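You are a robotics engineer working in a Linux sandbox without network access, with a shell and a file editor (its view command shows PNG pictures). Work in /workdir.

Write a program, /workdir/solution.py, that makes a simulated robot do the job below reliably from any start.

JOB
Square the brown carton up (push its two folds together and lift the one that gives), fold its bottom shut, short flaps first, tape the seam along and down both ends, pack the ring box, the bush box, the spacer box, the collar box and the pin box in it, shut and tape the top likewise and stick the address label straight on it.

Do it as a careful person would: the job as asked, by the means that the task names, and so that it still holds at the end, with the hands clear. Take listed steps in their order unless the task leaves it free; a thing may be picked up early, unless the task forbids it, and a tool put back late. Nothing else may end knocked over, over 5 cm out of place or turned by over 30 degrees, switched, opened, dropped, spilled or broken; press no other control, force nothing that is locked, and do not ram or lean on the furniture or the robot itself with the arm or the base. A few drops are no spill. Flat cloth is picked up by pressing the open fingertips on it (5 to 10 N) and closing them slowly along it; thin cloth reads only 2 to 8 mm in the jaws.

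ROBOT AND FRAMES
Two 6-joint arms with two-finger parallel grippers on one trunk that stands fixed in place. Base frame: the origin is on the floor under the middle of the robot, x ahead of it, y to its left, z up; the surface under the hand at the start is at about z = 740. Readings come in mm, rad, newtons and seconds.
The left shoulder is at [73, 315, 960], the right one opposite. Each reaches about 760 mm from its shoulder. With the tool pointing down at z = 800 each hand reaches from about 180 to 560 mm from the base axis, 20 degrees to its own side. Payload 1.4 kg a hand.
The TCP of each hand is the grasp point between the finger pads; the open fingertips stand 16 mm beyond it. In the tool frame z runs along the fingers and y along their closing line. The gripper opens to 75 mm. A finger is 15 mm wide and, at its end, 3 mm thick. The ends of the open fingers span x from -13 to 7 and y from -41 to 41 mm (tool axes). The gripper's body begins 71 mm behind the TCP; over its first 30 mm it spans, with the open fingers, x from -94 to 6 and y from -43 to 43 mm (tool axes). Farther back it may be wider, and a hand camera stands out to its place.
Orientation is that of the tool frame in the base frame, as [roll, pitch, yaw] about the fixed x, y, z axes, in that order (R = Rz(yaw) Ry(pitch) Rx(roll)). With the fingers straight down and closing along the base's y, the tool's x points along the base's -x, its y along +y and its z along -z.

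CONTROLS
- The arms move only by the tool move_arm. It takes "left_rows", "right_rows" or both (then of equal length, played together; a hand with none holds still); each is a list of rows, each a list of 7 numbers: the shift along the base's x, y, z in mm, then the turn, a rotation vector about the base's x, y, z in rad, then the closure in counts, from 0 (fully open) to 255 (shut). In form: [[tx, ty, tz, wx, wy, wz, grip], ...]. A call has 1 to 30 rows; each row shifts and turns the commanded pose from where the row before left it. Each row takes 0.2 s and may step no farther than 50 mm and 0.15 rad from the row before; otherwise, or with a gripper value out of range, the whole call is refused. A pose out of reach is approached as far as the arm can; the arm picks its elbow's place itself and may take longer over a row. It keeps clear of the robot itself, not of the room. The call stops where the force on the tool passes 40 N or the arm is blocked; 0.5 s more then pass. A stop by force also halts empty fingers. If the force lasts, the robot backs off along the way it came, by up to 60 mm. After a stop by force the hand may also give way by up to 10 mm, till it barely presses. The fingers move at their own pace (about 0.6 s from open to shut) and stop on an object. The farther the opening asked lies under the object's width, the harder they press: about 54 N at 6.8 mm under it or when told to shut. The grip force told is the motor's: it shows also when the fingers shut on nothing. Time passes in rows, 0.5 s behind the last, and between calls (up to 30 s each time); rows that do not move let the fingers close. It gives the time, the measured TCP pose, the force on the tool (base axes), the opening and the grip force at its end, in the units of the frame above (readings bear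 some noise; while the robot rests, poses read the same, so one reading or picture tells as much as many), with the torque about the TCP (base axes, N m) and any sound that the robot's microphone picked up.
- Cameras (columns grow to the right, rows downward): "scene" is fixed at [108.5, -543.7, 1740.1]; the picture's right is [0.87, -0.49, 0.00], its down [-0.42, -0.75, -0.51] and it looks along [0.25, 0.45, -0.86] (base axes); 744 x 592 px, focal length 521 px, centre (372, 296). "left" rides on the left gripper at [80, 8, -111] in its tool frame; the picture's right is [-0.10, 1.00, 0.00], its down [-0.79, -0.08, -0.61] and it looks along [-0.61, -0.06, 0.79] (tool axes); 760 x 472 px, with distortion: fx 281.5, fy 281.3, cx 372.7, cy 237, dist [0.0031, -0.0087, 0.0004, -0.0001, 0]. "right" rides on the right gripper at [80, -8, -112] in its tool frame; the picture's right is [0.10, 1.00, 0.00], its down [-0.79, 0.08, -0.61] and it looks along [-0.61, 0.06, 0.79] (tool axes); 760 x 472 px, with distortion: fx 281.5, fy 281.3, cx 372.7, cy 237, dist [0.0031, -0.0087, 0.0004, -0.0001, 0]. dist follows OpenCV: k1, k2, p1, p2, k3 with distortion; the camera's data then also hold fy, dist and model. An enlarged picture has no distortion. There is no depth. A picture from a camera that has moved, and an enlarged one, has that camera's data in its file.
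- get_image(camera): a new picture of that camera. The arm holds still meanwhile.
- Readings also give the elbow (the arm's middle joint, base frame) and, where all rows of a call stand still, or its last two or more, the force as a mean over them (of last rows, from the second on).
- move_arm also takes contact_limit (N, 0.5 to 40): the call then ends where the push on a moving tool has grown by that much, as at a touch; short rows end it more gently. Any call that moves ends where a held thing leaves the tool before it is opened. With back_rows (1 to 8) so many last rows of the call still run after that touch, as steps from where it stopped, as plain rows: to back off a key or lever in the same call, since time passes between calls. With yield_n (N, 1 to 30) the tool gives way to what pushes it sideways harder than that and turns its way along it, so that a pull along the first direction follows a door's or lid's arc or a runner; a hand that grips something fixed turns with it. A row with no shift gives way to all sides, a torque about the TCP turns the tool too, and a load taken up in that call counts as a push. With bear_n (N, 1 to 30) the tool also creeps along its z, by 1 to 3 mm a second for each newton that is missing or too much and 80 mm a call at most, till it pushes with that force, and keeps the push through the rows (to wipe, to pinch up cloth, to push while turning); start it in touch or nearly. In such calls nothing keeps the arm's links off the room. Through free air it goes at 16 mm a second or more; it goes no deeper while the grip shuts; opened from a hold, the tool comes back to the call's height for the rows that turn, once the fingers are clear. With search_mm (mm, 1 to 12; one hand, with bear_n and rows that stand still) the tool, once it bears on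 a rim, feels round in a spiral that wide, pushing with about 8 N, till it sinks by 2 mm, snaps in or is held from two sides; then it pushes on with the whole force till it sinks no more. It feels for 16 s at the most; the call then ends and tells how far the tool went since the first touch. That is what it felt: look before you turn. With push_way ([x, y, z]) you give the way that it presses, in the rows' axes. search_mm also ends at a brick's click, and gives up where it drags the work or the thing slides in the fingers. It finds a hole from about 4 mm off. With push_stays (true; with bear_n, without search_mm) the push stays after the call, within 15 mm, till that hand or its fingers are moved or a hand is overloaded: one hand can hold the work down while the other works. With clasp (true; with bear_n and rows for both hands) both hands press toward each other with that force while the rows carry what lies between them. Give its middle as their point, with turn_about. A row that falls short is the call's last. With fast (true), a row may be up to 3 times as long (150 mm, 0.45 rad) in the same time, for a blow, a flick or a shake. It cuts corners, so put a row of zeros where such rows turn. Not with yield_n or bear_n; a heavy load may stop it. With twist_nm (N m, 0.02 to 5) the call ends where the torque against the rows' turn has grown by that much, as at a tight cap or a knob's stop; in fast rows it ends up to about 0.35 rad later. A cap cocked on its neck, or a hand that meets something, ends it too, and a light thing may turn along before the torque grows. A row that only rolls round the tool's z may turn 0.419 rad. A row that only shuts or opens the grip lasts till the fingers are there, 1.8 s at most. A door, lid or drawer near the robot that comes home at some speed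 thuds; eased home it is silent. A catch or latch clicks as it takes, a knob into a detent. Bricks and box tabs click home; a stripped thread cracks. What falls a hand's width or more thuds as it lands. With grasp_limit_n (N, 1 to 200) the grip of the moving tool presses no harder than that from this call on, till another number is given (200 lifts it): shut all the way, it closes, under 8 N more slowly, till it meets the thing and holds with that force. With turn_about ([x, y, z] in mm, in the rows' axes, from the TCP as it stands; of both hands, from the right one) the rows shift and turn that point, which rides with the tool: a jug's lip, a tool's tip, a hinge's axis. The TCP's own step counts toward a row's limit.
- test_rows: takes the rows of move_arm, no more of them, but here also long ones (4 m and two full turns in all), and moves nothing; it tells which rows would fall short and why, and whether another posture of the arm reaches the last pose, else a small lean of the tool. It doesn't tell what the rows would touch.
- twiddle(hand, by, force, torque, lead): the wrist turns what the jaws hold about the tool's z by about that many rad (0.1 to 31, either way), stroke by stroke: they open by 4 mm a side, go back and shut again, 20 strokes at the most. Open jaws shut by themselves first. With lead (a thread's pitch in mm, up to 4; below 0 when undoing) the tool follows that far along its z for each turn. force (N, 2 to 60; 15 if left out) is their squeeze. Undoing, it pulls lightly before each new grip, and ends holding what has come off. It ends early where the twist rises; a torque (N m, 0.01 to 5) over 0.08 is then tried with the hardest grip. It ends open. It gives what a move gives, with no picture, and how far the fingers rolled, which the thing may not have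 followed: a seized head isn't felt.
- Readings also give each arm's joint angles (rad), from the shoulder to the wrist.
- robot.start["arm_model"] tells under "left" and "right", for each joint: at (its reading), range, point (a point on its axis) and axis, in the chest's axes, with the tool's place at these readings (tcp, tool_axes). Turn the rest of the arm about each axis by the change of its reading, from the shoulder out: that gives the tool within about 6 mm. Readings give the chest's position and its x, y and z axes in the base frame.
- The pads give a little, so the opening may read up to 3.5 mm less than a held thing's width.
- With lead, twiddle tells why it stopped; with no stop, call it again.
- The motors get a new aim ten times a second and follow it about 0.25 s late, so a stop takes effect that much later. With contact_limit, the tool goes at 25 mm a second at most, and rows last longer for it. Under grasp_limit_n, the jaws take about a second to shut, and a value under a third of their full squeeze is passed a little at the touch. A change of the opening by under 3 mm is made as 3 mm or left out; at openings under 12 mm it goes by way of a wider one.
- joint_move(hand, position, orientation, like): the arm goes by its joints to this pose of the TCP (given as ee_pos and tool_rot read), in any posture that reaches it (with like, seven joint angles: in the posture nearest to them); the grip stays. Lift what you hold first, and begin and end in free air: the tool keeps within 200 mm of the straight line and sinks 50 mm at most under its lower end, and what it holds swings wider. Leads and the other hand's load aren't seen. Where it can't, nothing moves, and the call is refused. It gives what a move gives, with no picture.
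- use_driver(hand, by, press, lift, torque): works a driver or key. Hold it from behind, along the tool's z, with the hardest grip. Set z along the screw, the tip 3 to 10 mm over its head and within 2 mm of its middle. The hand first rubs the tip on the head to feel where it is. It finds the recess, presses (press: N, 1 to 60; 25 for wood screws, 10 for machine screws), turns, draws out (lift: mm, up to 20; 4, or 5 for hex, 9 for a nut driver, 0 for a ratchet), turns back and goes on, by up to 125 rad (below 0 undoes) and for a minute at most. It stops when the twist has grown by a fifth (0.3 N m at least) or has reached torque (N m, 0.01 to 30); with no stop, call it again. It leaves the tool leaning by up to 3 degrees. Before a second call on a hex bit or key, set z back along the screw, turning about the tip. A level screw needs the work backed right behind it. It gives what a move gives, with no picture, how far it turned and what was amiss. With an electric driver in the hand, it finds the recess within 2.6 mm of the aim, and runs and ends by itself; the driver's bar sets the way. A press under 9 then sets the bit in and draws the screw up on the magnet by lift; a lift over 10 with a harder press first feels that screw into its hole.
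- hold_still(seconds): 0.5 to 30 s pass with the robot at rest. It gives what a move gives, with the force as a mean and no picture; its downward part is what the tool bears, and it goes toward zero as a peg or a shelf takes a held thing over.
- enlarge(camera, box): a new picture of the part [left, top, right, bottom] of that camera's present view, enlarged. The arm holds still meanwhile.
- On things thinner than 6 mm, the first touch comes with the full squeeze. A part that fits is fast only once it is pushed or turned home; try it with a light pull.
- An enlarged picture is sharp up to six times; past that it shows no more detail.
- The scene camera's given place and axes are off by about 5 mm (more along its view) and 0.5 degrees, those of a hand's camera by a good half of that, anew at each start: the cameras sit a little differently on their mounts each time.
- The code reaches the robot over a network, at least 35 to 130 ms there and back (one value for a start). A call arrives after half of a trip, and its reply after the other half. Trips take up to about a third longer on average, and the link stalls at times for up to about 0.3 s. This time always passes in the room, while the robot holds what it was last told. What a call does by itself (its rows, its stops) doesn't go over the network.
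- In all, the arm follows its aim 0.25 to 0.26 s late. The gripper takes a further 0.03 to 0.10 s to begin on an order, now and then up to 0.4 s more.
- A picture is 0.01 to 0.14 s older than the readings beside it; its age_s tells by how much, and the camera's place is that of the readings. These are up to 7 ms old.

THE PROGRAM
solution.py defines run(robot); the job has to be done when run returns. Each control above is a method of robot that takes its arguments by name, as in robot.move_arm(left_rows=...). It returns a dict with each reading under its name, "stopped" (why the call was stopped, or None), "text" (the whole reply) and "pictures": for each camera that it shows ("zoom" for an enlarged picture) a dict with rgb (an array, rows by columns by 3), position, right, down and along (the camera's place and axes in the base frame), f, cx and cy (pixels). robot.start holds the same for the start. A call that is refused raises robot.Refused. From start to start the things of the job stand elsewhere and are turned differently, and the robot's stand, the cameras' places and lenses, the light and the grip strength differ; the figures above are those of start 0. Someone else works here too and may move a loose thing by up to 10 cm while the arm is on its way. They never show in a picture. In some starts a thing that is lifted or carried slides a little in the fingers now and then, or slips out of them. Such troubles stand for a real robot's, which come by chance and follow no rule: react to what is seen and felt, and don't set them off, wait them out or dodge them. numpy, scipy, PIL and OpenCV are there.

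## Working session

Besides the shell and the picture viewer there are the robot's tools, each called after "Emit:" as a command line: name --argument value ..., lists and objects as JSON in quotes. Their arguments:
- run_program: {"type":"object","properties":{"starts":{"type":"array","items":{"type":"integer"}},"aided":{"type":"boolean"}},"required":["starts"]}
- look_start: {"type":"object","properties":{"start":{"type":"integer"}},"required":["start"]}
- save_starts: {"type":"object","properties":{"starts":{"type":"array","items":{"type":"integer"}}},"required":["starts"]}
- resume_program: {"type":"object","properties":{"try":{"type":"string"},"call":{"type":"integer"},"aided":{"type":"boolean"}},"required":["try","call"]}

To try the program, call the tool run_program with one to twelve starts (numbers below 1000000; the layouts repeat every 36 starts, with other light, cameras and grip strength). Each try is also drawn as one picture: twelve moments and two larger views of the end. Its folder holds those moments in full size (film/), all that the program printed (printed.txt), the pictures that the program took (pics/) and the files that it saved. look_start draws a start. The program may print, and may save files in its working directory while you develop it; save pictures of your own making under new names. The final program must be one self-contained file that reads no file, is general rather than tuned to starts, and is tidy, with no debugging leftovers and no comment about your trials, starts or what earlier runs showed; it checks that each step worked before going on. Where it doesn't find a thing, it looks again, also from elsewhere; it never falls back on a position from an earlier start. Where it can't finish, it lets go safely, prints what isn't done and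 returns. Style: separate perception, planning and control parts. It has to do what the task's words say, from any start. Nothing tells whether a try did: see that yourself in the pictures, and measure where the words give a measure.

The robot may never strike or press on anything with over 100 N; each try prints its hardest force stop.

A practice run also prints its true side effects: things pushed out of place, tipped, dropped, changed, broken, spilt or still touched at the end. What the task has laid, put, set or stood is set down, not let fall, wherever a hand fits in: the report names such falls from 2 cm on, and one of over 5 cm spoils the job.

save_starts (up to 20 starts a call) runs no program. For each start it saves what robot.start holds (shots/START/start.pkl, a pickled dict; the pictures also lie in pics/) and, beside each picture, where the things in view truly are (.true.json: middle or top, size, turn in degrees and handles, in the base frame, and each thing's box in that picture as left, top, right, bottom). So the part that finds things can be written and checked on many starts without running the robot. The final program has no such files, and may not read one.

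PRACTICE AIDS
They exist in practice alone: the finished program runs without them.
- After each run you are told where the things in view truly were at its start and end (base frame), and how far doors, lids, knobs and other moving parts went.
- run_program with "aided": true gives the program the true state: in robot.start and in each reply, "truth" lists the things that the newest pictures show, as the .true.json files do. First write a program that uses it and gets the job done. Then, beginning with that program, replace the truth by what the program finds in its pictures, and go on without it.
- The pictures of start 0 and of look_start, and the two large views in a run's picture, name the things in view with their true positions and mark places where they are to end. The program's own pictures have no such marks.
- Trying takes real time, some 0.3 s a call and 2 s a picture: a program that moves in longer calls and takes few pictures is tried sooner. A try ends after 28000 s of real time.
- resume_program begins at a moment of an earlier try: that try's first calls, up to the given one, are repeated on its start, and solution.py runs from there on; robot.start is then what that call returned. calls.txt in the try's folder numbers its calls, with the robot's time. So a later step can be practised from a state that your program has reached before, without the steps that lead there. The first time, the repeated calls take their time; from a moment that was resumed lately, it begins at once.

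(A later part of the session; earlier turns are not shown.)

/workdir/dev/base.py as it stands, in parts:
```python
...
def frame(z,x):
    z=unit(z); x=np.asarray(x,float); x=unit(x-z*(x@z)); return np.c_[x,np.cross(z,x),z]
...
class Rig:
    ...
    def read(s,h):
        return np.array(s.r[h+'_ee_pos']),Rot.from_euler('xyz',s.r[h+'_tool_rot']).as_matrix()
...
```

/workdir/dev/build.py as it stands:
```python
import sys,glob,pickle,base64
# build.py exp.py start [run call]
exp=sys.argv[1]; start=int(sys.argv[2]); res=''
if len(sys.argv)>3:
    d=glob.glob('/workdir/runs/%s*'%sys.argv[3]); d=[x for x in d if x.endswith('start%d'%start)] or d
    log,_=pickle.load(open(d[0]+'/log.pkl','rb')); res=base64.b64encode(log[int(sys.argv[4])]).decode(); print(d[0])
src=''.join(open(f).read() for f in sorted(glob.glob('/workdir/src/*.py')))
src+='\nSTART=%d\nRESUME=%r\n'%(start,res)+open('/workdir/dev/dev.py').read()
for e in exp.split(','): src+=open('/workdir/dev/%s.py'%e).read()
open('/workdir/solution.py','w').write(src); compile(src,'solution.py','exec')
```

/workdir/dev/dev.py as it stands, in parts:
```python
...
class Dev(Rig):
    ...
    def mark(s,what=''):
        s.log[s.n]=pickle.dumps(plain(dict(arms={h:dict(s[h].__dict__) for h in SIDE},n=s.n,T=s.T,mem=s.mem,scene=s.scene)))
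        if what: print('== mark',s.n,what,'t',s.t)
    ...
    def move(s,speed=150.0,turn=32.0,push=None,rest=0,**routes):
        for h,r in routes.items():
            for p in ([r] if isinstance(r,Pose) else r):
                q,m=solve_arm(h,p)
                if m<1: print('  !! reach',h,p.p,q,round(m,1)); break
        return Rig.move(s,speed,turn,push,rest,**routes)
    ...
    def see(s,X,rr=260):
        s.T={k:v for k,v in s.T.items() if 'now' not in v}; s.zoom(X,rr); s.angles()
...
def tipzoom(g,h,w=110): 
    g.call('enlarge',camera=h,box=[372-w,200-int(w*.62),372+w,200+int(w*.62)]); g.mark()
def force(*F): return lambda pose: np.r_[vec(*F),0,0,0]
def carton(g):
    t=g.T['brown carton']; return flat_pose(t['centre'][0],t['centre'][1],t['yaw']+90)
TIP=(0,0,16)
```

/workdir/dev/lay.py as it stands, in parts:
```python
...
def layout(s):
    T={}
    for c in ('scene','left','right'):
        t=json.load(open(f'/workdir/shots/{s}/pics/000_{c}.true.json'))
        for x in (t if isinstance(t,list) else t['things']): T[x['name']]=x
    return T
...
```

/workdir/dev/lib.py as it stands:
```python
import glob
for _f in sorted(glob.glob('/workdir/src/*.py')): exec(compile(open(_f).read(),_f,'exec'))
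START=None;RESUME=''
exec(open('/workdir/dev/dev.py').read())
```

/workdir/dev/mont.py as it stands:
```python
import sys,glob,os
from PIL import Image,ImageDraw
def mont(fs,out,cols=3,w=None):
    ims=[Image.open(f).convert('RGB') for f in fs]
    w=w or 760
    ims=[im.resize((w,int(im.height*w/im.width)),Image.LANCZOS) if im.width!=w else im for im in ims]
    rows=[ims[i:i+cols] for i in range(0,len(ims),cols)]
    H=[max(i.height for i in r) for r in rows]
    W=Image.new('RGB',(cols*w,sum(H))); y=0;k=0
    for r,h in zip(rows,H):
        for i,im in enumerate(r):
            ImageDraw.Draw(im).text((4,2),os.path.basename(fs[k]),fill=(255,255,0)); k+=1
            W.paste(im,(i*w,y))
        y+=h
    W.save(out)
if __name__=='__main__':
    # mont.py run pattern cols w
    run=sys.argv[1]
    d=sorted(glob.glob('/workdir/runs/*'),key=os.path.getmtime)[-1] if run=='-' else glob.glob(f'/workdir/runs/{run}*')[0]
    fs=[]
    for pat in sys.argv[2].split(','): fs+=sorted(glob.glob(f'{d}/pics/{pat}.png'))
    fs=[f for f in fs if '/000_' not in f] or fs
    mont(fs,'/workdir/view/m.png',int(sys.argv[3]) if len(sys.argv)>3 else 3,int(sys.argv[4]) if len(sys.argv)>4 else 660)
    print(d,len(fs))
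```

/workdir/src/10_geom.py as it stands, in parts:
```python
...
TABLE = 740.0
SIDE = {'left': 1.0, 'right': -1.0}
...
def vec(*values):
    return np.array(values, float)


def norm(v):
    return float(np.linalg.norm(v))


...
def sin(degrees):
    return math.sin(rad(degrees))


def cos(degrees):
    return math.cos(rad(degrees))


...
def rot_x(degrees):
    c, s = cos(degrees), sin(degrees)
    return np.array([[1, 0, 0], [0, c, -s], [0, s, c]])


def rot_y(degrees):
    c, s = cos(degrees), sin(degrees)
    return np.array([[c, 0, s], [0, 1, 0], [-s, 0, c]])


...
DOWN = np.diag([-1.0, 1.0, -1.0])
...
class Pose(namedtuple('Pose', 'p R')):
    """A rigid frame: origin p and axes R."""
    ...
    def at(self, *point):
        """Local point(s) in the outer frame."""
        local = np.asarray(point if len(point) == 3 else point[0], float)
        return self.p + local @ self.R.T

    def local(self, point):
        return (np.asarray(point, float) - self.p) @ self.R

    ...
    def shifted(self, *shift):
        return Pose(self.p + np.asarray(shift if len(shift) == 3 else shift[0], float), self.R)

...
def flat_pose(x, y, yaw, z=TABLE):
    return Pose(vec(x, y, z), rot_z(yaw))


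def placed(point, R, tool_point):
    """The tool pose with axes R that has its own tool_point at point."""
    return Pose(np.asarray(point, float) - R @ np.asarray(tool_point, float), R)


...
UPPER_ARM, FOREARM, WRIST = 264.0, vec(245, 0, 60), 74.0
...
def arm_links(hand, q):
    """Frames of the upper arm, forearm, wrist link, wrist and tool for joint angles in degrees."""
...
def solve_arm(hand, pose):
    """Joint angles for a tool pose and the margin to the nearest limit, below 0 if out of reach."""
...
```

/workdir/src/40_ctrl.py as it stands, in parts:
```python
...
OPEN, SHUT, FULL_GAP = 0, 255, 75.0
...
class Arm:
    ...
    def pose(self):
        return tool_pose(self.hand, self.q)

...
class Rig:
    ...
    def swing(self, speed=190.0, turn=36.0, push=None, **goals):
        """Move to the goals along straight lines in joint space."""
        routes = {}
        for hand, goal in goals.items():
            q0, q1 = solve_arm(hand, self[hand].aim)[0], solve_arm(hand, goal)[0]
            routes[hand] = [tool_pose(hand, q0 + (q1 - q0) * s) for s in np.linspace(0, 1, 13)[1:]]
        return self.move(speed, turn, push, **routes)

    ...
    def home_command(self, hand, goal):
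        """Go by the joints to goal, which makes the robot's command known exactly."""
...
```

```bash
cd /workdir; python3 dev/mont.py - '*zoom' 5 440
```

```text
/workdir/runs/011_start6 19
```

View /workdir/view/m.png

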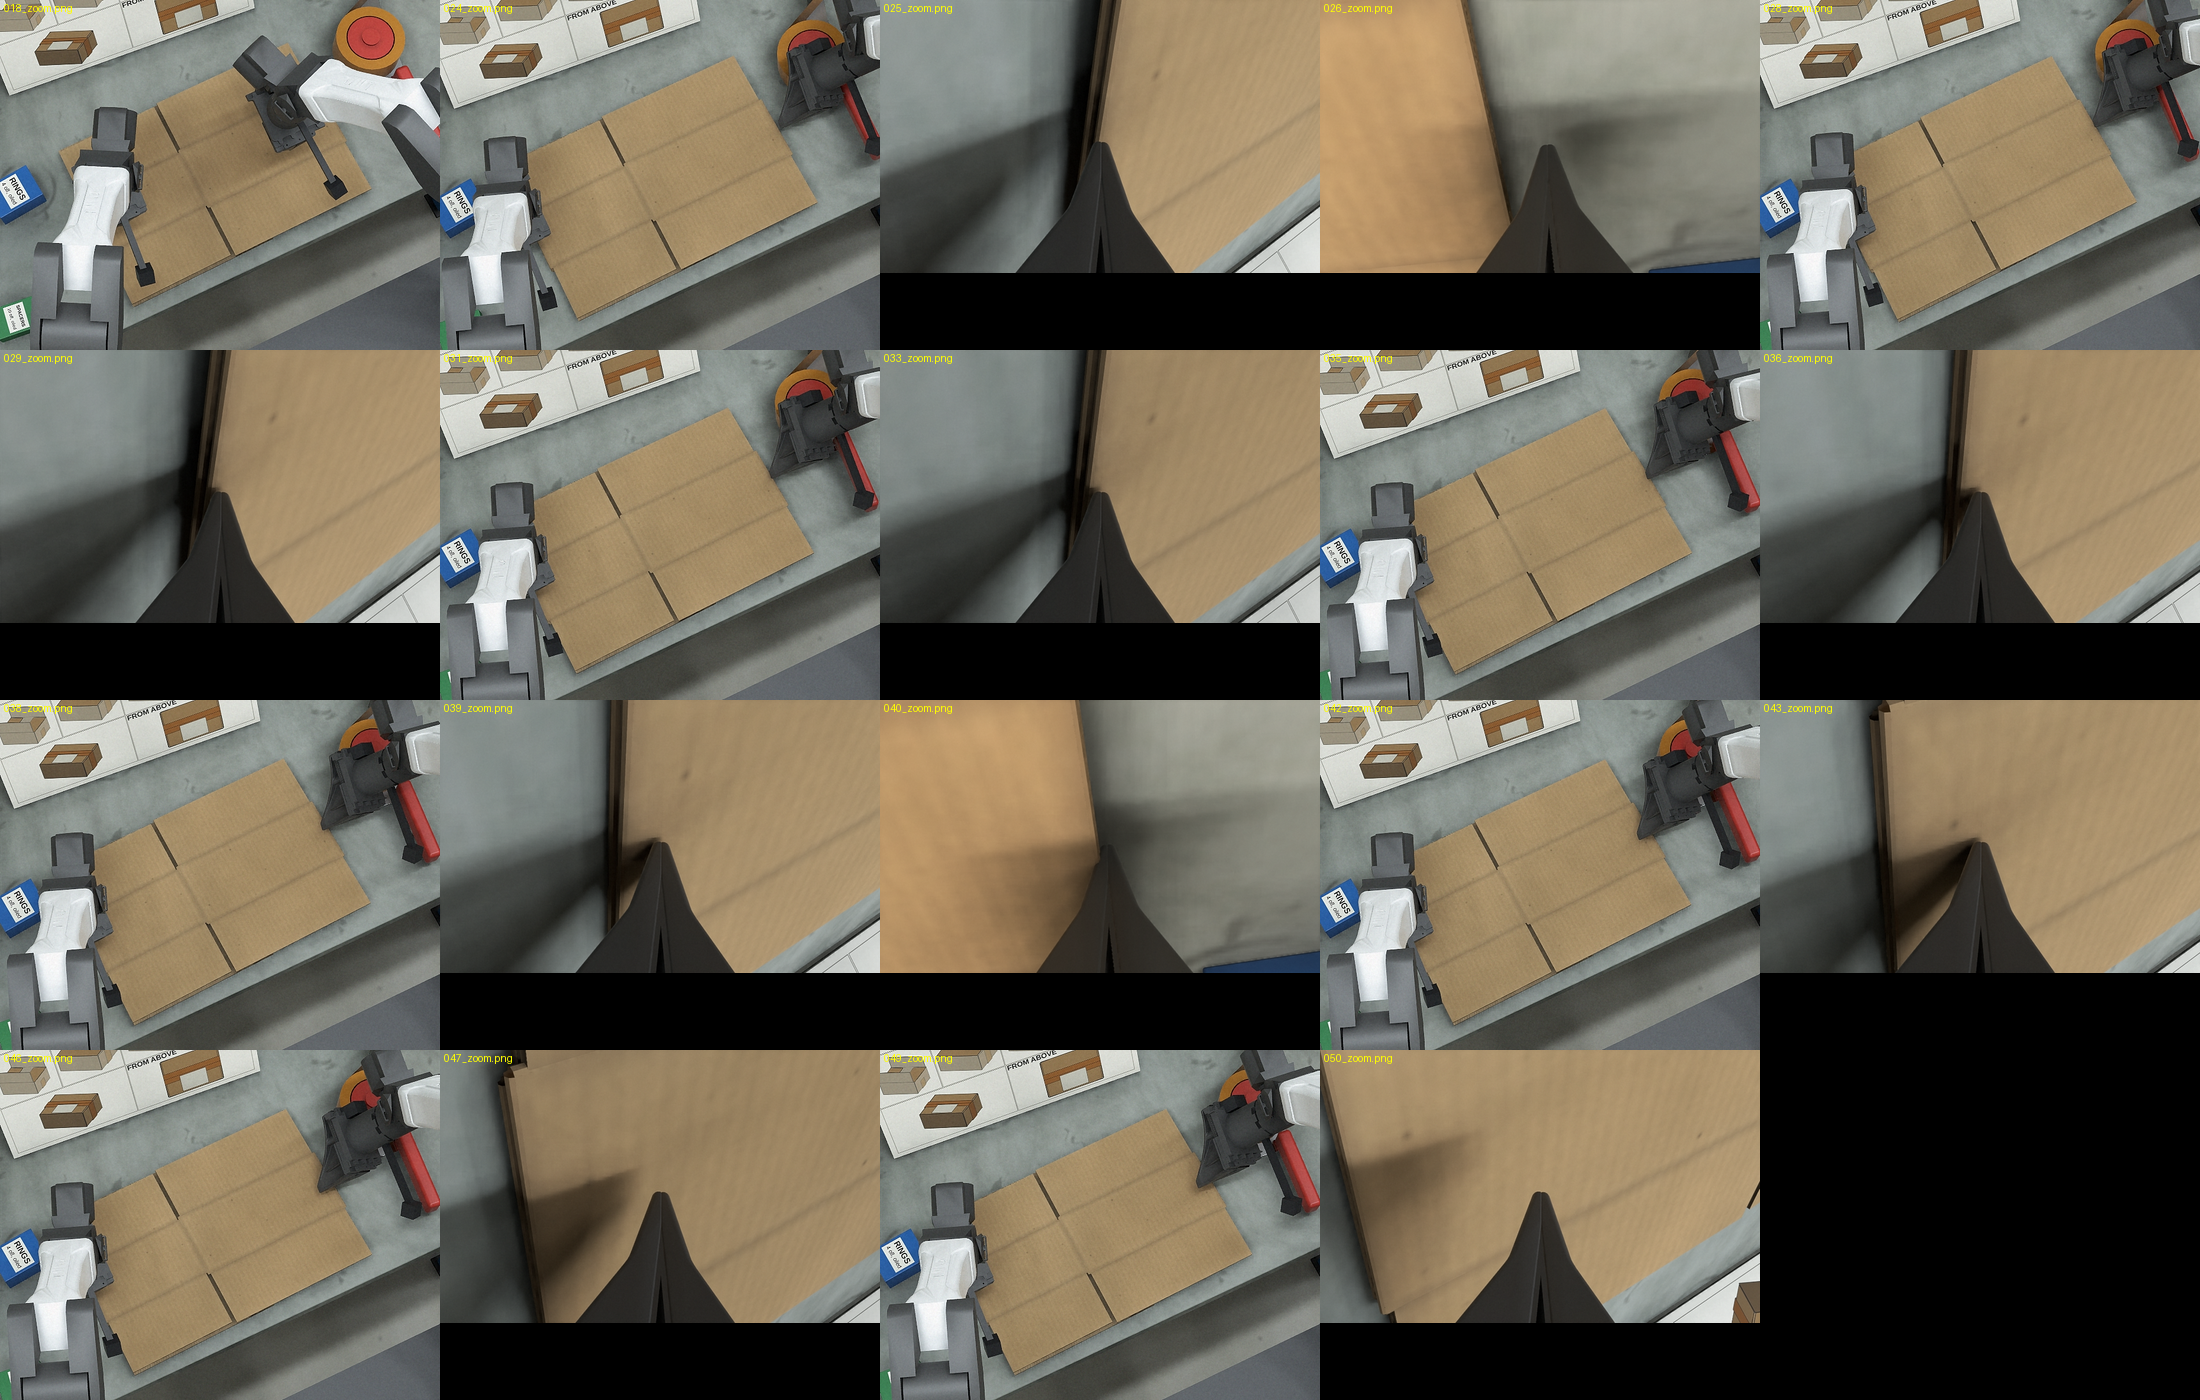

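```bash
cd /workdir; cat > src/15_shapes.py <<'E'

# =============================================================================
# Shapes: the hand as points, things as blocks and drums
# =============================================================================

class Block(namedtuple('Block', 'pose half')):
    def distance(self, points):
        d = np.abs(self.pose.local(points)) - self.half
        return np.linalg.norm(np.maximum(d, 0), axis=-1) + np.minimum(d.max(axis=-1), 0)


class Drum(namedtuple('Drum', 'pose radius half')):
    def distance(self, points):
        p = self.pose.local(points)
        d = np.stack([np.hypot(p[..., 0], p[..., 1]) - self.radius, np.abs(p[..., 2]) - self.half], axis=-1)
        return np.linalg.norm(np.maximum(d, 0), axis=-1) + np.minimum(d.max(axis=-1), 0)


def block(pose, low, high):
    low, high = vec(*low), vec(*high)
    return Block(Pose(pose.at((low + high) / 2), pose.R), np.abs(high - low) / 2)


def shell(low, high, step=16.0):
    """Points on the faces of a box."""
    ticks = [np.linspace(a, b, int(math.ceil(abs(b - a) / step)) + 1) for a, b in zip(low, high)]
    grid = np.stack(np.meshgrid(*ticks, indexing='ij'), axis=-1).reshape(-1, 3)
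    return grid[(np.isclose(grid, low) | np.isclose(grid, high)).any(axis=1)]


def ring(centre, radius, count=12):
    a = np.linspace(0, 2 * math.pi, count, endpoint=False)
    return np.asarray(centre, float) + radius * np.column_stack([np.cos(a), np.sin(a), 0 * a])


ORIGIN = Pose(np.zeros(3), np.eye(3))
BASE_PLATE = block(ORIGIN, (-70, -430, 792), (170, 430, 852))
FINGER_SECTIONS = ((16, -9, 3), (8, -17, 5.5), (0, -25, 8), (-10, -35, 11), (-20, -45, 15),
                   (-30, -57, 19), (-40, -75, 23), (-52, -97, 23))        # z, least x, thickness
FINGER = np.vstack([shell((x, 0, z), (6, t, z), 12.0) for z, x, t in FINGER_SECTIONS])
PALM = np.vstack([shell((-97, -43, -82), (5, 43, -55)), shell((0, -8, -126), (66, 8, -112)),
                  shell((66, -22, -132), (98, 22, -102))] + [ring((-44, 0, z), 30) for z in range(-95, -200, -17)])
WRIST_MOTOR = shell((-36, -30, 25), (36, 30, 95), 24.0)
FOREARM_POINTS = np.vstack([shell((60, -32, 25), (275, 32, 95), 32.0)])


def hand_points(gap):
    """The gripper and its camera in the tool frame."""
    finger = FINGER + (0, gap / 2, 0)
    return np.vstack([finger, finger * (1, -1, 1), PALM])


def arm_points(hand, pose, gap):
    """The gripper, wrist and forearm in the base frame."""
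    _, fore, link, _, _ = arm_links(hand, solve_arm(hand, pose)[0])
    return np.vstack([pose.at(hand_points(gap)), link.at(WRIST_MOTOR + (WRIST, 0, 0)), fore.at(FOREARM_POINTS)])


def clearance(points, solids):
    return min([float(solid.distance(points).min()) for solid in solids], default=1e3)

E
cat >> dev/dev.py <<'E'
def gun_pose(g):
    t=g.T['red tape gun']; return flat_pose(*t['centre'][:2],t['yaw'],t['centre'][2])@Pose(vec(-93,-17.5,0),np.eye(3))
def solids(g):
    S={}
    for k,t in g.T.items():
        if k.endswith('box'): S[k]=Block(flat_pose(*t['centre'][:2],t['yaw'],t['centre'][2]),vec(*t['size'])/2)
    if 'red tape gun' in g.T:
        G=gun_pose(g); S['roll']=Drum(Pose(G.at(131,26,0),G.R),54,29); S['handle']=block(G,(-60,-10,-18),(65,10,18)); S['head']=block(G,(180,-45,-29),(247,0,29))
    if 'address label' in g.T:
        t=g.T['address label']; S['feeder']=block(flat_pose(*t['centre'][:2],t['yaw']+90),(-57,-60,0),(90,60,76))
    S['plate']=BASE_PLATE
    return S
def check(g,h,pose,gap,name=''):
    P=arm_points(h,pose,gap); bad={k:round(clearance(P,[s])) for k,s in solids(g).items() if clearance(P,[s])<8}
    if bad or P[:,2].min()<TABLE-10: print('  ?? near',name,h,bad,'zmin %.0f'%P[:,2].min())
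E
cat > dev/e12.py <<'E'
@guarded
def run(g):
    K=carton(g)
    def L(y,z,lean): return K@placed((0,y,z),rot_x(-lean)@rot_y(-12)@DOWN,TIP)
    def R(y,z,lean): return K@placed((0,y,z),rot_x(lean)@rot_y(-12)@DOWN,TIP)
    def Q(y,z,lean): return K@placed((0,y,z),rot_x(lean)@rot_y(-5)@DOWN,(0,-39,16))
    for h in SIDE: g.home_command(h,g[h].pose.shifted(10,0,10))
    for h in SIDE: g[h].grip=SHUT
    g.swing(left=L(70,120,0),right=R(-200,120,0))
    g.move(left=L(70,25,0),right=R(-200,25,0))
    g.move(40,left=L(70,-10,0),right=R(-200,-10,0))
    K=flat_pose(405,50,0)
    g.move(80,left=L(70,-10,0),right=R(-200,-10,0))
    g.move(80,left=L(70,50,0),right=R(-200,50,0))
    g.see(K.at(0,-80,60)); K=carton(g); g['right'].grip=OPEN
    g.move(left=L(135,40,0),right=Q(-305,40,32)); check(g,'right',Q(-305,0,32),75); check(g,'left',L(135,0,0),0)
    g.move(40,left=L(135,-6,0),right=Q(-305,-6,32)); g.mark('down')
    g.see(K.at(0,-80,60)); tipzoom(g,'right',180)
    for y in (-285,-272):
        g.move(30,left=L(122,-6,0),right=Q(y,-6,32))
        g.see(K.at(0,-80,60)); tipzoom(g,'right',180)
    for y,z in ((-270,10),(-268,25),(-264,45),(-255,70)):
        g.move(30,right=Q(y,z,32))
        g.see(K.at(0,-80,60)); tipzoom(g,'right',180)
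E
python3 dev/build.py e12 6
```

```text
(no output)
```

Emit:
run_program --starts '[6]' --aided true

```text
start 6: the program ran to its end; ended at 26 s after 30 calls; force stops 0; side effects: order carton right is still touched; order carton left is still touched; picture: runs/012_start6/film.png
truly, at the start (base frame, mm): brown carton middle [502.0, 14.0, 742.0], turned -88.0 degrees; ring box middle [533.0, 234.0, 760.0], turned -174.0 degrees; brown carton inside top [457.0, 13.0, 828.0], turned -88.0 degrees; bush box middle [364.0, 417.0, 757.0], turned -82.0 degrees; spacer box middle [357.0, 302.0, 755.0], turned 174.0 degrees; collar box middle [513.0, 358.0, 756.0], turned 44.0 degrees; pin box middle [321.0, -524.0, 754.0], turned 103.0 degrees; address label middle [632.0, 310.0, 815.0], turned -103.0 degrees; red tape gun middle [484.0, -373.0, 769.0], turned -3.0 degrees; brown carton right bottom flap middle [417.0, -193.0, 745.0], turned to -0.0 degrees (shut 90.0, open 0.0); brown carton back bottom flap middle [412.0, -158.0, 752.0], turned to 0.0 degrees (shut 90.0, open 0.0); delivery note pad middle [530.0, 470.0, 746.0], turned -93.0 degrees; twine spool middle [610.0, -570.0, 785.0], turned -90.0 degrees; brown carton back wall middle [506.0, -156.0, 752.0], turned to 178.0 degrees (shut 90.0, open 0.0); brown carton right top flap middle [597.0, -188.0, 745.0], turned to -0.0 degrees (shut 90.0, open 0.0)
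truly, at the end (base frame, mm): brown carton middle [421.0, 60.0, 761.0], turned -90.0 degrees; ring box middle [533.0, 234.0, 760.0], turned -174.0 degrees; brown carton inside top [377.0, 74.0, 847.0], turned -90.0 degrees; bush box middle [364.0, 417.0, 757.0], turned -82.0 degrees; spacer box middle [357.0, 302.0, 755.0], turned 174.0 degrees; collar box middle [513.0, 358.0, 756.0], turned 44.0 degrees; pin box middle [321.0, -524.0, 754.0], turned 103.0 degrees; address label middle [632.0, 310.0, 815.0], turned -103.0 degrees; brown carton right wall middle [421.0, -142.0, 797.0], turned to 2.0 degrees (shut 90.0, open 0.0); brown carton left wall middle [422.0, 96.0, 762.0], turned to 2.0 degrees (shut 90.0, open 0.0); brown carton back wall middle [421.0, -106.0, 798.0], turned to 178.0 degrees (shut 90.0, open 0.0); brown carton right bottom flap middle [331.0, -141.0, 797.0], turned to 0.0 degrees (shut 90.0, open 0.0); brown carton right top flap middle [510.0, -142.0, 797.0], turned to -0.0 degrees (shut 90.0, open 0.0); brown carton left bottom flap middle [332.0, 97.0, 762.0], turned to 0.0 degrees (shut 90.0, open 0.0); brown carton left top flap middle [512.0, 96.0, 762.0], turned to 0.0 degrees (shut 90.0, open 0.0); brown carton back bottom flap middle [327.0, -105.0, 798.0], turned to 0.0 degrees (shut 90.0, open 0.0)
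truly, parts that move: brown carton right bottom flap turns from 90 (shut) to 0 (open) degrees: -0 at the start, -0 to -0 on the way, 0 at the end; brown carton back bottom flap turns from 90 (shut) to 0 (open) degrees: 0 at the start, 0 to 0 on the way, 0 at the end; brown carton back wall turns from 90 (shut) to 0 (open) degrees: 178 at the start, 178 to 178 on the way, 178 at the end; brown carton right top flap turns from 90 (shut) to 0 (open) degrees: -0 at the start, -0 to -0 on the way, -0 at the end; brown carton left wall turns from 90 (shut) to 0 (open) degrees: 2 at the start, 2 to 2 on the way, 2 at the end; brown carton left bottom flap turns from 90 (shut) to 0 (open) degrees: 0 at the start, 0 to 0 on the way, 0 at the end; brown carton back top flap turns from 90 (shut) to 0 (open) degrees: 0 at the start, 0 to 0 on the way, 0 at the end; brown carton left top flap turns from 90 (shut) to 0 (open) degrees: 0 at the start, 0 to 0 on the way, 0 at the end
 [ 0.1 -0.8  0.3  0.3 -0.   0.3] g0
4 R [ 503.1 -187.5  783.7] e [-2.5 -1.5  3. ] dq [-0.1 -0.8  0.8  0.2  0.1  0.1] g0
5 L [495.7  81.8 761.9] e [-0.6 -2.1 16.2] dq [ 0.3 -1.9 -0.1  1.8  0.1  0.3] g0
5 R [ 505.  -187.4  761.9] e [-0.6 -1.4 16.3] dq [-0.1 -2.2  0.1  1.9  0.2  0.1] g0
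6 L [428.3 111.  760.4] e [26.6 -9.  14.8] dq [-0.4 -1.5 -1.  -3.5  0.5 -0.1] g0
6 R [ 436.8 -153.7  764.4] e [35.1 -3.7 18.8] dq [-1.  -2.  -1.3 -3.5  3.3 -0.7] g0
7 L [400.3 121.3 800.3] e [-1.3  1.3 -5.4] dq [ 0.   0.8  0.1 -0.2  0.2 -0.2] g0
7 R [ 401.3 -152.9  800.8] e [-0.4 -2.9 -4.8] dq [ 0.1  0.8  0.  -0.1  1.1  0.3] g0
   #8 bb=0 fb=0 lb=0 rb=0 lt=0 rt=-0 bw=178 lw=2 [423.0, 46.0, 742.0] [240.0, 101.0, 4.0] -90.0 0
9 L [415.  181.5 789.5] e [-4.7  0.5 -6.2] dq [ 0.2  0.6  0.6 -0.3  0.2  0.3] g0
9 R [ 421.9 -236.5  815.7] e [ 0.3 -2.1  1.5] dq [-0.  -0.7  0.4 -0.3  0.9  0.4] g75
  ?? near  right {'roll': -4} zmin 739
10 L [419.2 179.9 751.3] e [-0.4 -1.1  1.7] dq [ 0.2 -0.3  0.1  0.1  0.  -0.3] g0
10 R [ 421.1 -235.6  769.8] e [-0.5 -1.2  1.7] dq [-0.1 -0.7  0.7 -0.5  0.1 -0.2] g75
== mark 10 down t 16.6
   #11 bb=0 lb=0 rb=0 bt=0 lt=0 rt=-0 bw=178 lw=2 [423.0, 46.0, 742.0] [240.0, 101.0, 4.0] -90.0 0
13 L [419.3 171.  752. ] e [-0.4  3.   2.3] dq [-0.1 -0.5  0.2  0.4  0.7  0.2] g0
13 R [ 423.  -228.   769.4] e [  1.4 -13.7   1.2] dq [-1.2 -0.9  0.2  0.5  2.3 -0.4] g75
   #14 bb=0 lb=0 rb=0 bt=0 lt=0 rt=-0 bw=178 lw=2 [423.0, 46.0, 742.0] [240.0, 101.0, 4.0] -90.0 0
16 L [418.8 170.7 751.3] e [-0.9  2.7  1.6] dq [ 0.  -0.4  0.2  0.4  0.9  0.3] g0
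16 R [ 424.  -212.3  768.7] e [  2.4 -10.9   0.5] dq [-0.5 -1.   0.3  0.1  2.9 -0.4] g75
   #17 bb=0 lb=0 rb=0 bt=0 lt=0 rt=-0 bw=178 lw=2 [423.0, 52.0, 742.0] [240.0, 101.0, 4.0] -89.0 0
19 R [ 417.5 -210.8  772.4] e [ -4.1 -11.4 -11.8] dq [-0.6  1.2  0.1  0.3  2.9 -0.5] g75
   #20 bb=0 lb=0 rb=0 bt=0 lt=0 rt=-0 bw=178 lw=2 [421.0, 53.0, 743.0] [240.0, 101.0, 4.0] -90.0 1
22 R [ 419.1 -208.7  789. ] e [ -2.5 -11.4 -10.2] dq [-0.6  1.  -0.1  0.4  2.8 -0.6] g75
   #23 bb=0 lb=0 rb=0 bt=0 lt=0 rt=-0 bw=178 lw=2 [422.0, 54.0, 747.0] [240.0, 101.0, 4.0] -90.0 3
25 R [ 419.9 -205.1  809. ] e [ -1.7 -11.7 -10.1] dq [-0.7  1.1 -0.2  0.6  2.8 -0.7] g75
   #26 bb=0 lb=0 rb=0 bt=0 lt=0 rt=-0 bw=178 lw=2 [422.0, 57.0, 753.0] [240.0, 101.0, 4.0] -90.0 6
28 R [ 420.1 -198.3  834.9] e [ -1.5 -13.9  -9.3] dq [-0.9  0.8 -0.1  0.9  3.  -0.9] g75
   #29 bb=0 lb=0 rb=0 bt=0 lt=0 rt=-0 bw=178 lw=2 [421.0, 60.0, 761.0] [240.0, 101.0, 4.0] -90.0 9
```

```bash
cd /workdir; python3 dev/mont.py - '*zoom' 5 400
```

```text
/workdir/runs/012_start6 15
```

View /workdir/view/m.png

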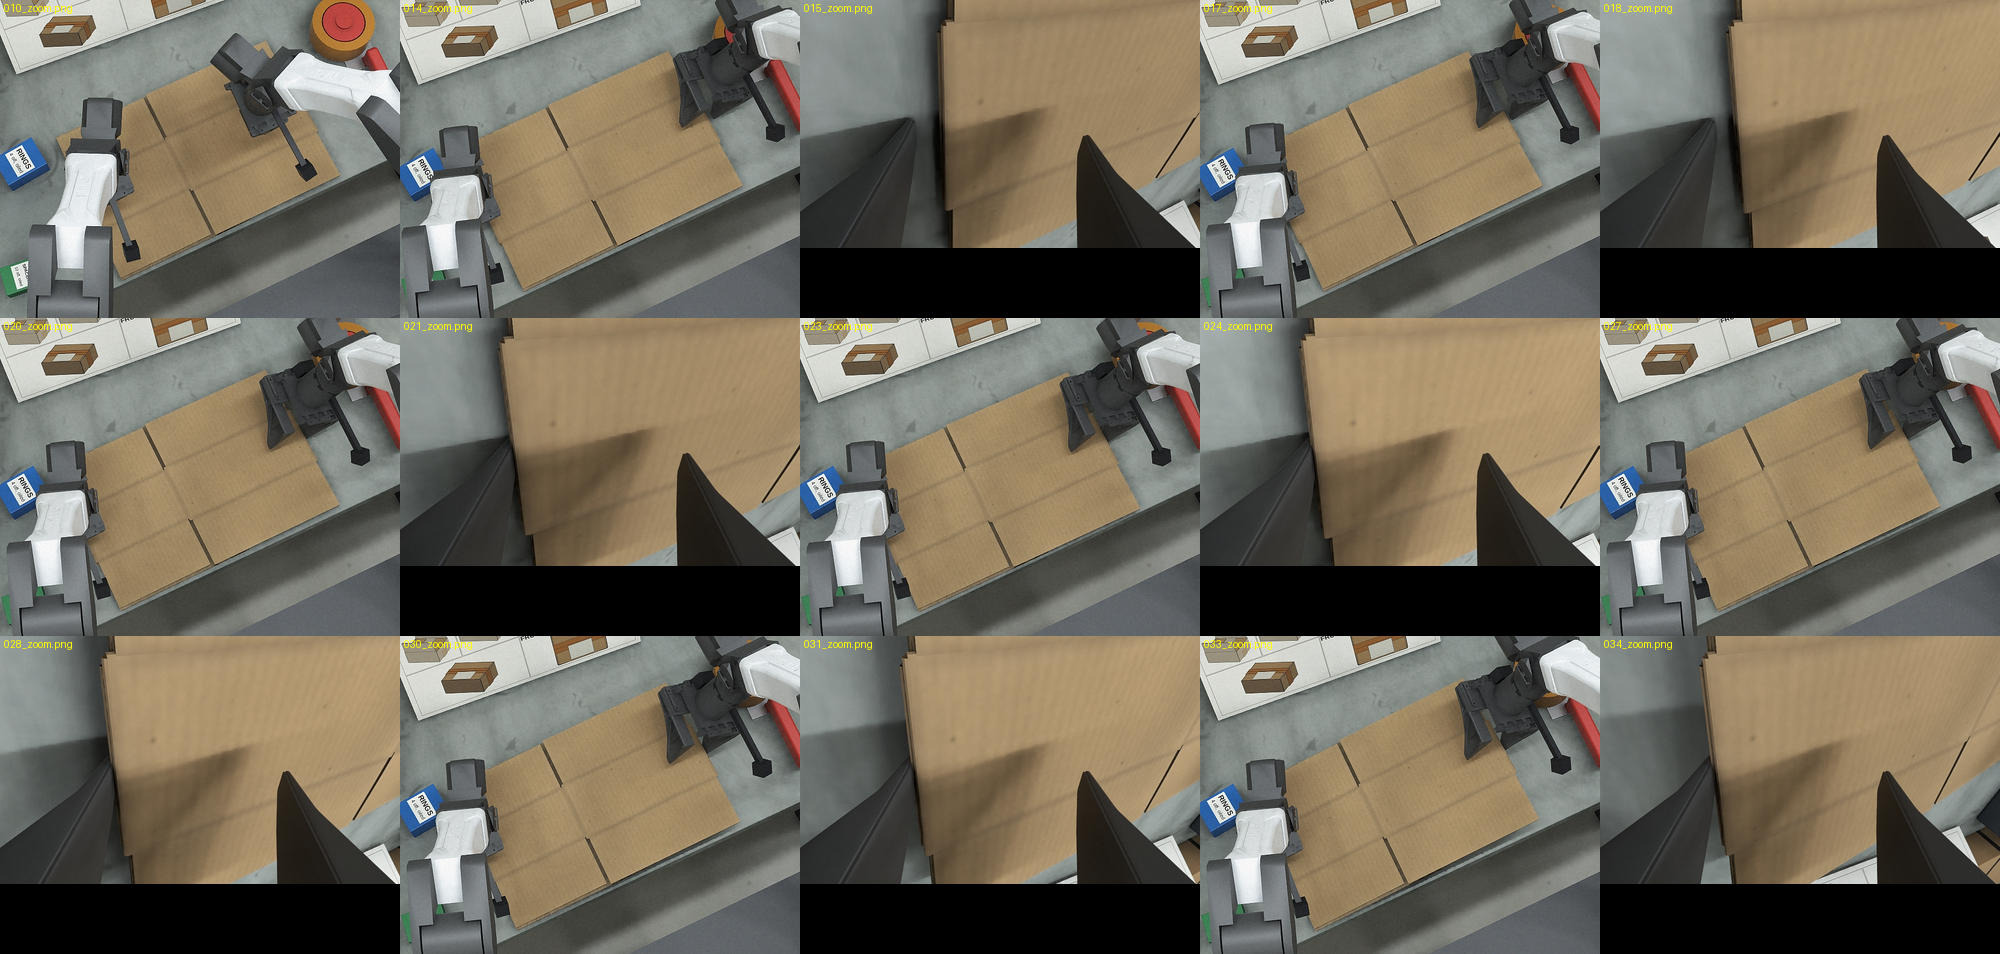

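```bash
cd /workdir; cat > dev/e13.py <<'E'
@guarded
def run(g):
    K=carton(g)
    for h in SIDE: g[h].aim=g[h].pose
    for F in (4,7,10,13,16,20,25):
        g.move(30,push={'left':force(0,-F,-1),'right':force(0,F,0)},rest=3,left=g['left'].aim,right=g['right'].aim)
        print('F',F,g['left'].force,g['right'].force)
        g.see(K.at(0,-80,60))
        if max(abs(t['now']-(178 if 'back' in k else 2)) for k,t in g.T.items() if 'wall' in k)>15: break
E
python3 dev/build.py e13 6 012 24; cat runs/012_start6/calls.txt | sed -n 18,26p
```

```text
/workdir/runs/012_start6
18 19.9 s enlarge
19 21.3 s move_arm
20 21.4 s enlarge
21 21.4 s enlarge
22 22.8 s move_arm
23 22.8 s enlarge
24 22.9 s enlarge
25 24.5 s move_arm
26 24.5 s enlarge
```

Emit:
resume_program --try "012_start6" --call 24 --aided true

```text
start 6: the program ran to its end; ended at 34 s after 14 calls; force stops 0; side effects: order carton right is still touched; order carton left is still touched; picture: runs/013_start6/film.png
truly, at the start (base frame, mm): brown carton middle [502.0, 14.0, 742.0], turned -88.0 degrees; ring box middle [533.0, 234.0, 760.0], turned -174.0 degrees; brown carton inside top [457.0, 13.0, 828.0], turned -88.0 degrees; bush box middle [364.0, 417.0, 757.0], turned -82.0 degrees; spacer box middle [357.0, 302.0, 755.0], turned 174.0 degrees; collar box middle [513.0, 358.0, 756.0], turned 44.0 degrees; pin box middle [321.0, -524.0, 754.0], turned 103.0 degrees; address label middle [632.0, 310.0, 815.0], turned -103.0 degrees; red tape gun middle [484.0, -373.0, 769.0], turned -3.0 degrees; brown carton right bottom flap middle [417.0, -193.0, 745.0], turned to -0.0 degrees (shut 90.0, open 0.0); brown carton back bottom flap middle [412.0, -158.0, 752.0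], turned to 0.0 degrees (shut 90.0, open 0.0); delivery note pad middle [530.0, 470.0, 746.0], turned -93.0 degrees; twine spool middle [610.0, -570.0, 785.0], turned -90.0 degrees; brown carton back wall middle [506.0, -156.0, 752.0], turned to 178.0 degrees (shut 90.0, open 0.0); brown carton right top flap middle [597.0, -188.0, 745.0], turned to -0.0 degrees (shut 90.0, open 0.0)
truly, at the end (base frame, mm): brown carton middle [421.0, 54.0, 748.0], turned -91.0 degrees; ring box middle [533.0, 234.0, 760.0], turned -174.0 degrees; brown carton inside top [376.0, 59.0, 834.0], turned -91.0 degrees; bush box middle [364.0, 417.0, 757.0], turned -82.0 degrees; spacer box middle [357.0, 302.0, 755.0], turned 174.0 degrees; collar box middle [513.0, 358.0, 756.0], turned 44.0 degrees; address label middle [632.0, 310.0, 815.0], turned -103.0 degrees; brown carton right wall middle [419.0, -150.0, 761.0], turned to 2.0 degrees (shut 90.0, open 0.0); brown carton left wall middle [421.0, 90.0, 753.0], turned to 2.0 degrees (shut 90.0, open 0.0); brown carton back wall middle [419.0, -115.0, 766.0], turned to 178.0 degrees (shut 90.0, open 0.0); brown carton right bottom flap middle [329.0, -149.0, 761.0], turned to 0.0 degrees (shut 90.0, open 0.0); brown carton right top flap middle [509.0, -151.0, 761.0], turned to -0.0 degrees (shut 90.0, open 0.0); brown carton left bottom flap middle [331.0, 91.0, 753.0], turned to 0.0 degrees (shut 90.0, open 0.0); brown carton left top flap middle [511.0, 89.0, 753.0], turned to 0.0 degrees (shut 90.0, open 0.0); brown carton back bottom flap middle [325.0, -114.0, 766.0], turned to 0.0 degrees (shut 90.0, open 0.0); brown carton back top flap middle [513.0, -116.0, 766.0], turned to 0.0 degrees (shut 90.0, open 0.0)
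truly, parts that move: brown carton right bottom flap turns from 90 (shut) to 0 (open) degrees: -0 at the start, -0 to -0 on the way, 0 at the end; brown carton back bottom flap turns from 90 (shut) to 0 (open) degrees: 0 at the start, 0 to 0 on the way, 0 at the end; brown carton back wall turns from 90 (shut) to 0 (open) degrees: 178 at the start, 178 to 178 on the way, 178 at the end; brown carton right top flap turns from 90 (shut) to 0 (open) degrees: -0 at the start, -0 to -0 on the way, -0 at the end; brown carton left wall turns from 90 (shut) to 0 (open) degrees: 2 at the start, 2 to 2 on the way, 2 at the end; brown carton left bottom flap turns from 90 (shut) to 0 (open) degrees: 0 at the start, 0 to 0 on the way, 0 at the end; brown carton back top flap turns from 90 (shut) to 0 (open) degrees: 0 at the start, 0 to 0 on the way, 0 at the end; brown carton left top flap turns from 90 (shut) to 0 (open) degrees: 0 at the start, 0 to 0 on the way, 0 at the end
25 L [418.4 172.  751.6] e [-0.8 -1.  -0. ] dq [ 0.1 -0.  -0.   0.1 -0.1  0.1] g0
25 R [ 416.6 -208.3  789.4] e [-2.4  0.5  0.3] dq [ 0.1  0.  -0.1  0.7  0.1  0.1] g75
F 4 [-5.7  6.9  1.1] [-2.7 -4.6 -2.3]
   #26 bb=0 lb=0 rb=0 bt=0 lt=0 rt=-0 bw=178 lw=2 [421.0, 55.0, 748.0] [240.0, 101.0, 4.0] -91.0 3
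27 L [418.8 170.4 751.8] e [-0.4 -2.5  0.2] dq [ 0.2 -0.  -0.1  0.  -0.3  0.2] g0
27 R [ 416.4 -207.6  790. ] e [-2.7  1.1  1. ] dq [ 0.2  0.  -0.2  0.9 -0.   0.2] g75
F 7 [-5.4  8.1  1.4] [-3.3 -7.1 -1.6]
   #28 bb=0 lb=0 rb=0 bt=0 lt=0 rt=-0 bw=178 lw=2 [421.0, 55.0, 748.0] [240.0, 101.0, 4.0] -91.0 3
29 L [418.5 169.8 751.8] e [-0.6 -3.2  0.2] dq [ 0.3 -0.  -0.1  0.  -0.4  0.2] g0
29 R [ 416.2 -206.7  790.1] e [-2.9  2.   1.1] dq [ 0.3  0.  -0.2  0.9 -0.   0.4] g75
F 10 [-7.7 11.7  1.7] [  0.6 -10.5  -2.2]
   #30 bb=0 lb=0 rb=0 bt=0 lt=0 rt=-0 bw=178 lw=2 [421.0, 55.0, 748.0] [240.0, 101.0, 4.0] -91.0 3
31 L [418.6 168.5 751.8] e [-0.6 -4.5  0.2] dq [ 0.4 -0.  -0.1 -0.1 -0.5  0.3] g0
31 R [ 416.  -205.7  790.3] e [-3.1  3.   1.2] dq [ 0.4  0.  -0.2  0.9 -0.1  0.4] g75
F 13 [-3.6 14.2  1. ] [ -0.2 -12.7  -2.5]
   #32 bb=0 lb=0 rb=0 bt=0 lt=0 rt=-0 bw=178 lw=2 [421.0, 54.0, 748.0] [240.0, 101.0, 4.0] -91.0 3
33 L [418.4 168.  751.8] e [-0.7 -5.   0.2] dq [ 0.4 -0.  -0.1 -0.1 -0.7  0.4] g0
33 R [ 416.  -205.6  790.3] e [-3.1  3.1  1.3] dq [ 0.4  0.  -0.2  0.9 -0.2  0.4] g75
F 16 [-3.4 16.9  2.3] [ -1.7 -14.6  -2.7]
   #34 bb=0 lb=0 rb=0 bt=0 lt=0 rt=-0 bw=178 lw=2 [421.0, 54.0, 748.0] [240.0, 101.0, 4.0] -91.0 3
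35 L [419.1 166.6 752.2] e [-0.1 -6.4  0.6] dq [ 0.5 -0.  -0.2 -0.2 -0.8  0.4] g0
35 R [ 416.5 -204.2  791.1] e [-2.6  4.5  2. ] dq [ 0.5  0.  -0.3  0.9 -0.4  0.5] g75
F 20 [-5.5 19.6  1.7] [ -1.4 -18.2  -1.8]
   #36 bb=0 lb=0 rb=0 bt=0 lt=0 rt=-0 bw=178 lw=2 [421.0, 54.0, 748.0] [240.0, 101.0, 4.0] -91.0 3
37 L [419.5 165.  753. ] e [ 0.3 -8.   1.3] dq [ 0.6 -0.1 -0.2 -0.3 -1.   0.5] g0
37 R [ 416.3 -202.7  792. ] e [-2.8  6.   3. ] dq [ 0.7 -0.1 -0.3  1.  -0.6  0.5] g75
F 25 [-4.9 24.9  1.1] [  0.  -22.6  -1.2]
   #38 bb=0 lb=0 rb=0 bt=0 lt=0 rt=-0 bw=178 lw=2 [421.0, 54.0, 748.0] [240.0, 101.0, 4.0] -91.0 3
```

```bash
cd /workdir; python3 dev/mont.py - '*zoom' 4 480
```

```text
/workdir/runs/013_start6 8
```

View /workdir/view/m.png

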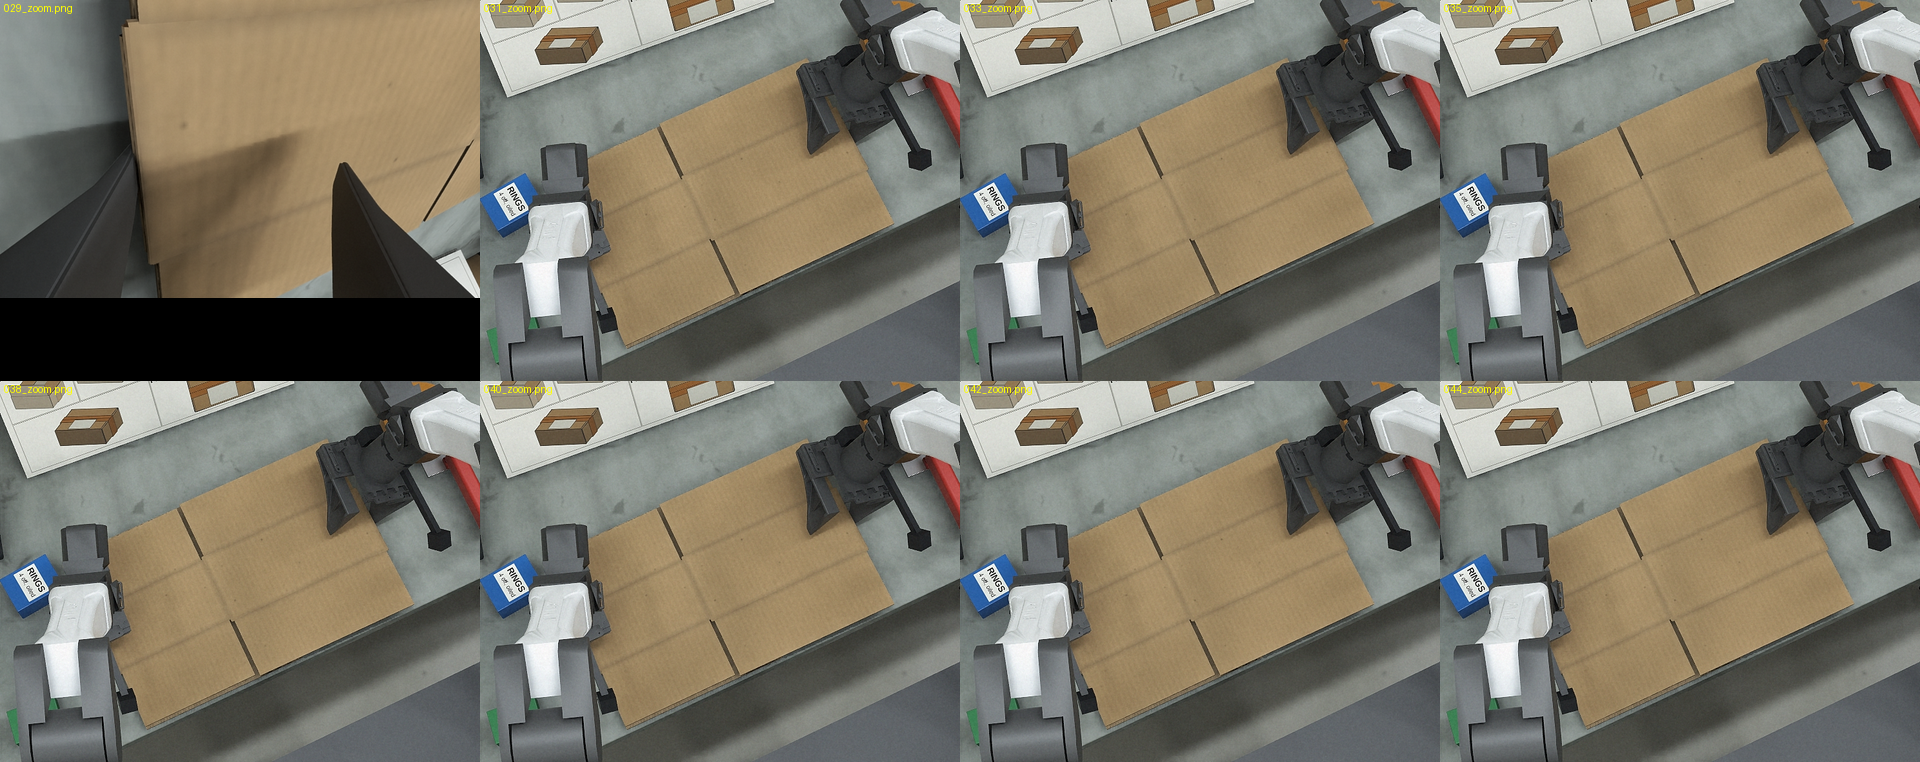

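```bash
cd /workdir; python3 - <<'E'
exec(open('/workdir/dev/lay.py').read().split("if __name__")[0])
import collections
acc=collections.defaultdict(list)
for s in range(36):
    T=layout(s); t=T['brown carton']; K=flat_pose(t['centre'][0],t['centre'][1],t['yaw']+90)
    for k,v in T.items():
        if 'pivot' in v: acc[k].append(np.r_[K.local(v['centre']),K.local(v['pivot']),K.local(v['handles'][0]) if 'handles' in v else [0,0,0]])
for k,v in sorted(acc.items()): print(k,len(v),np.mean(v,0))
E
python3 dev/mont.py 007 '*zoom' 2 900
```

```text
brown carton back bottom flap 33 [ -93.7 -170.1   12.   -50.6 -170.    12.  -128.5 -209.1   12. ]
brown carton back top flap 18 [  94.  -169.8   12.    50.9 -169.8   12.   128.9 -169.8   12. ]
brown carton back wall 28 [   0.1 -170.    12.     0.2 -289.9   10.     0.     0.     0. ]
brown carton front bottom flap 31 [ -93.8   -0.1    2.   -50.7   -0.     2.  -128.7   38.9    2. ]
brown carton front top flap 19 [ 93.9   0.1   2.   50.8   0.1   2.  128.7   0.2   2. ]
brown carton left bottom flap 33 [ -89.9   35.     9.   -46.7   35.     9.  -124.8    7.7   10. ]
brown carton left top flap 19 [ 89.8  35.2   9.   46.7  35.1   9.  124.8  35.2   9. ]
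brown carton left wall 33 [ -0.   35.1   9.    0.1 -50.   10.    0.    0.    0. ]
brown carton right bottom flap 24 [ -89.9 -205.1    5.   -46.6 -205.     5.  -124.5 -177.9    4. ]
brown carton right top flap 3 [  89.4 -205.     5.    46.2 -205.3    5.   124.2 -205.2    5. ]
brown carton right wall 16 [   0.2 -205.2    5.     0.2 -120.2    3.     0.     0.     0. ]
/workdir/runs/007_start9 4
```

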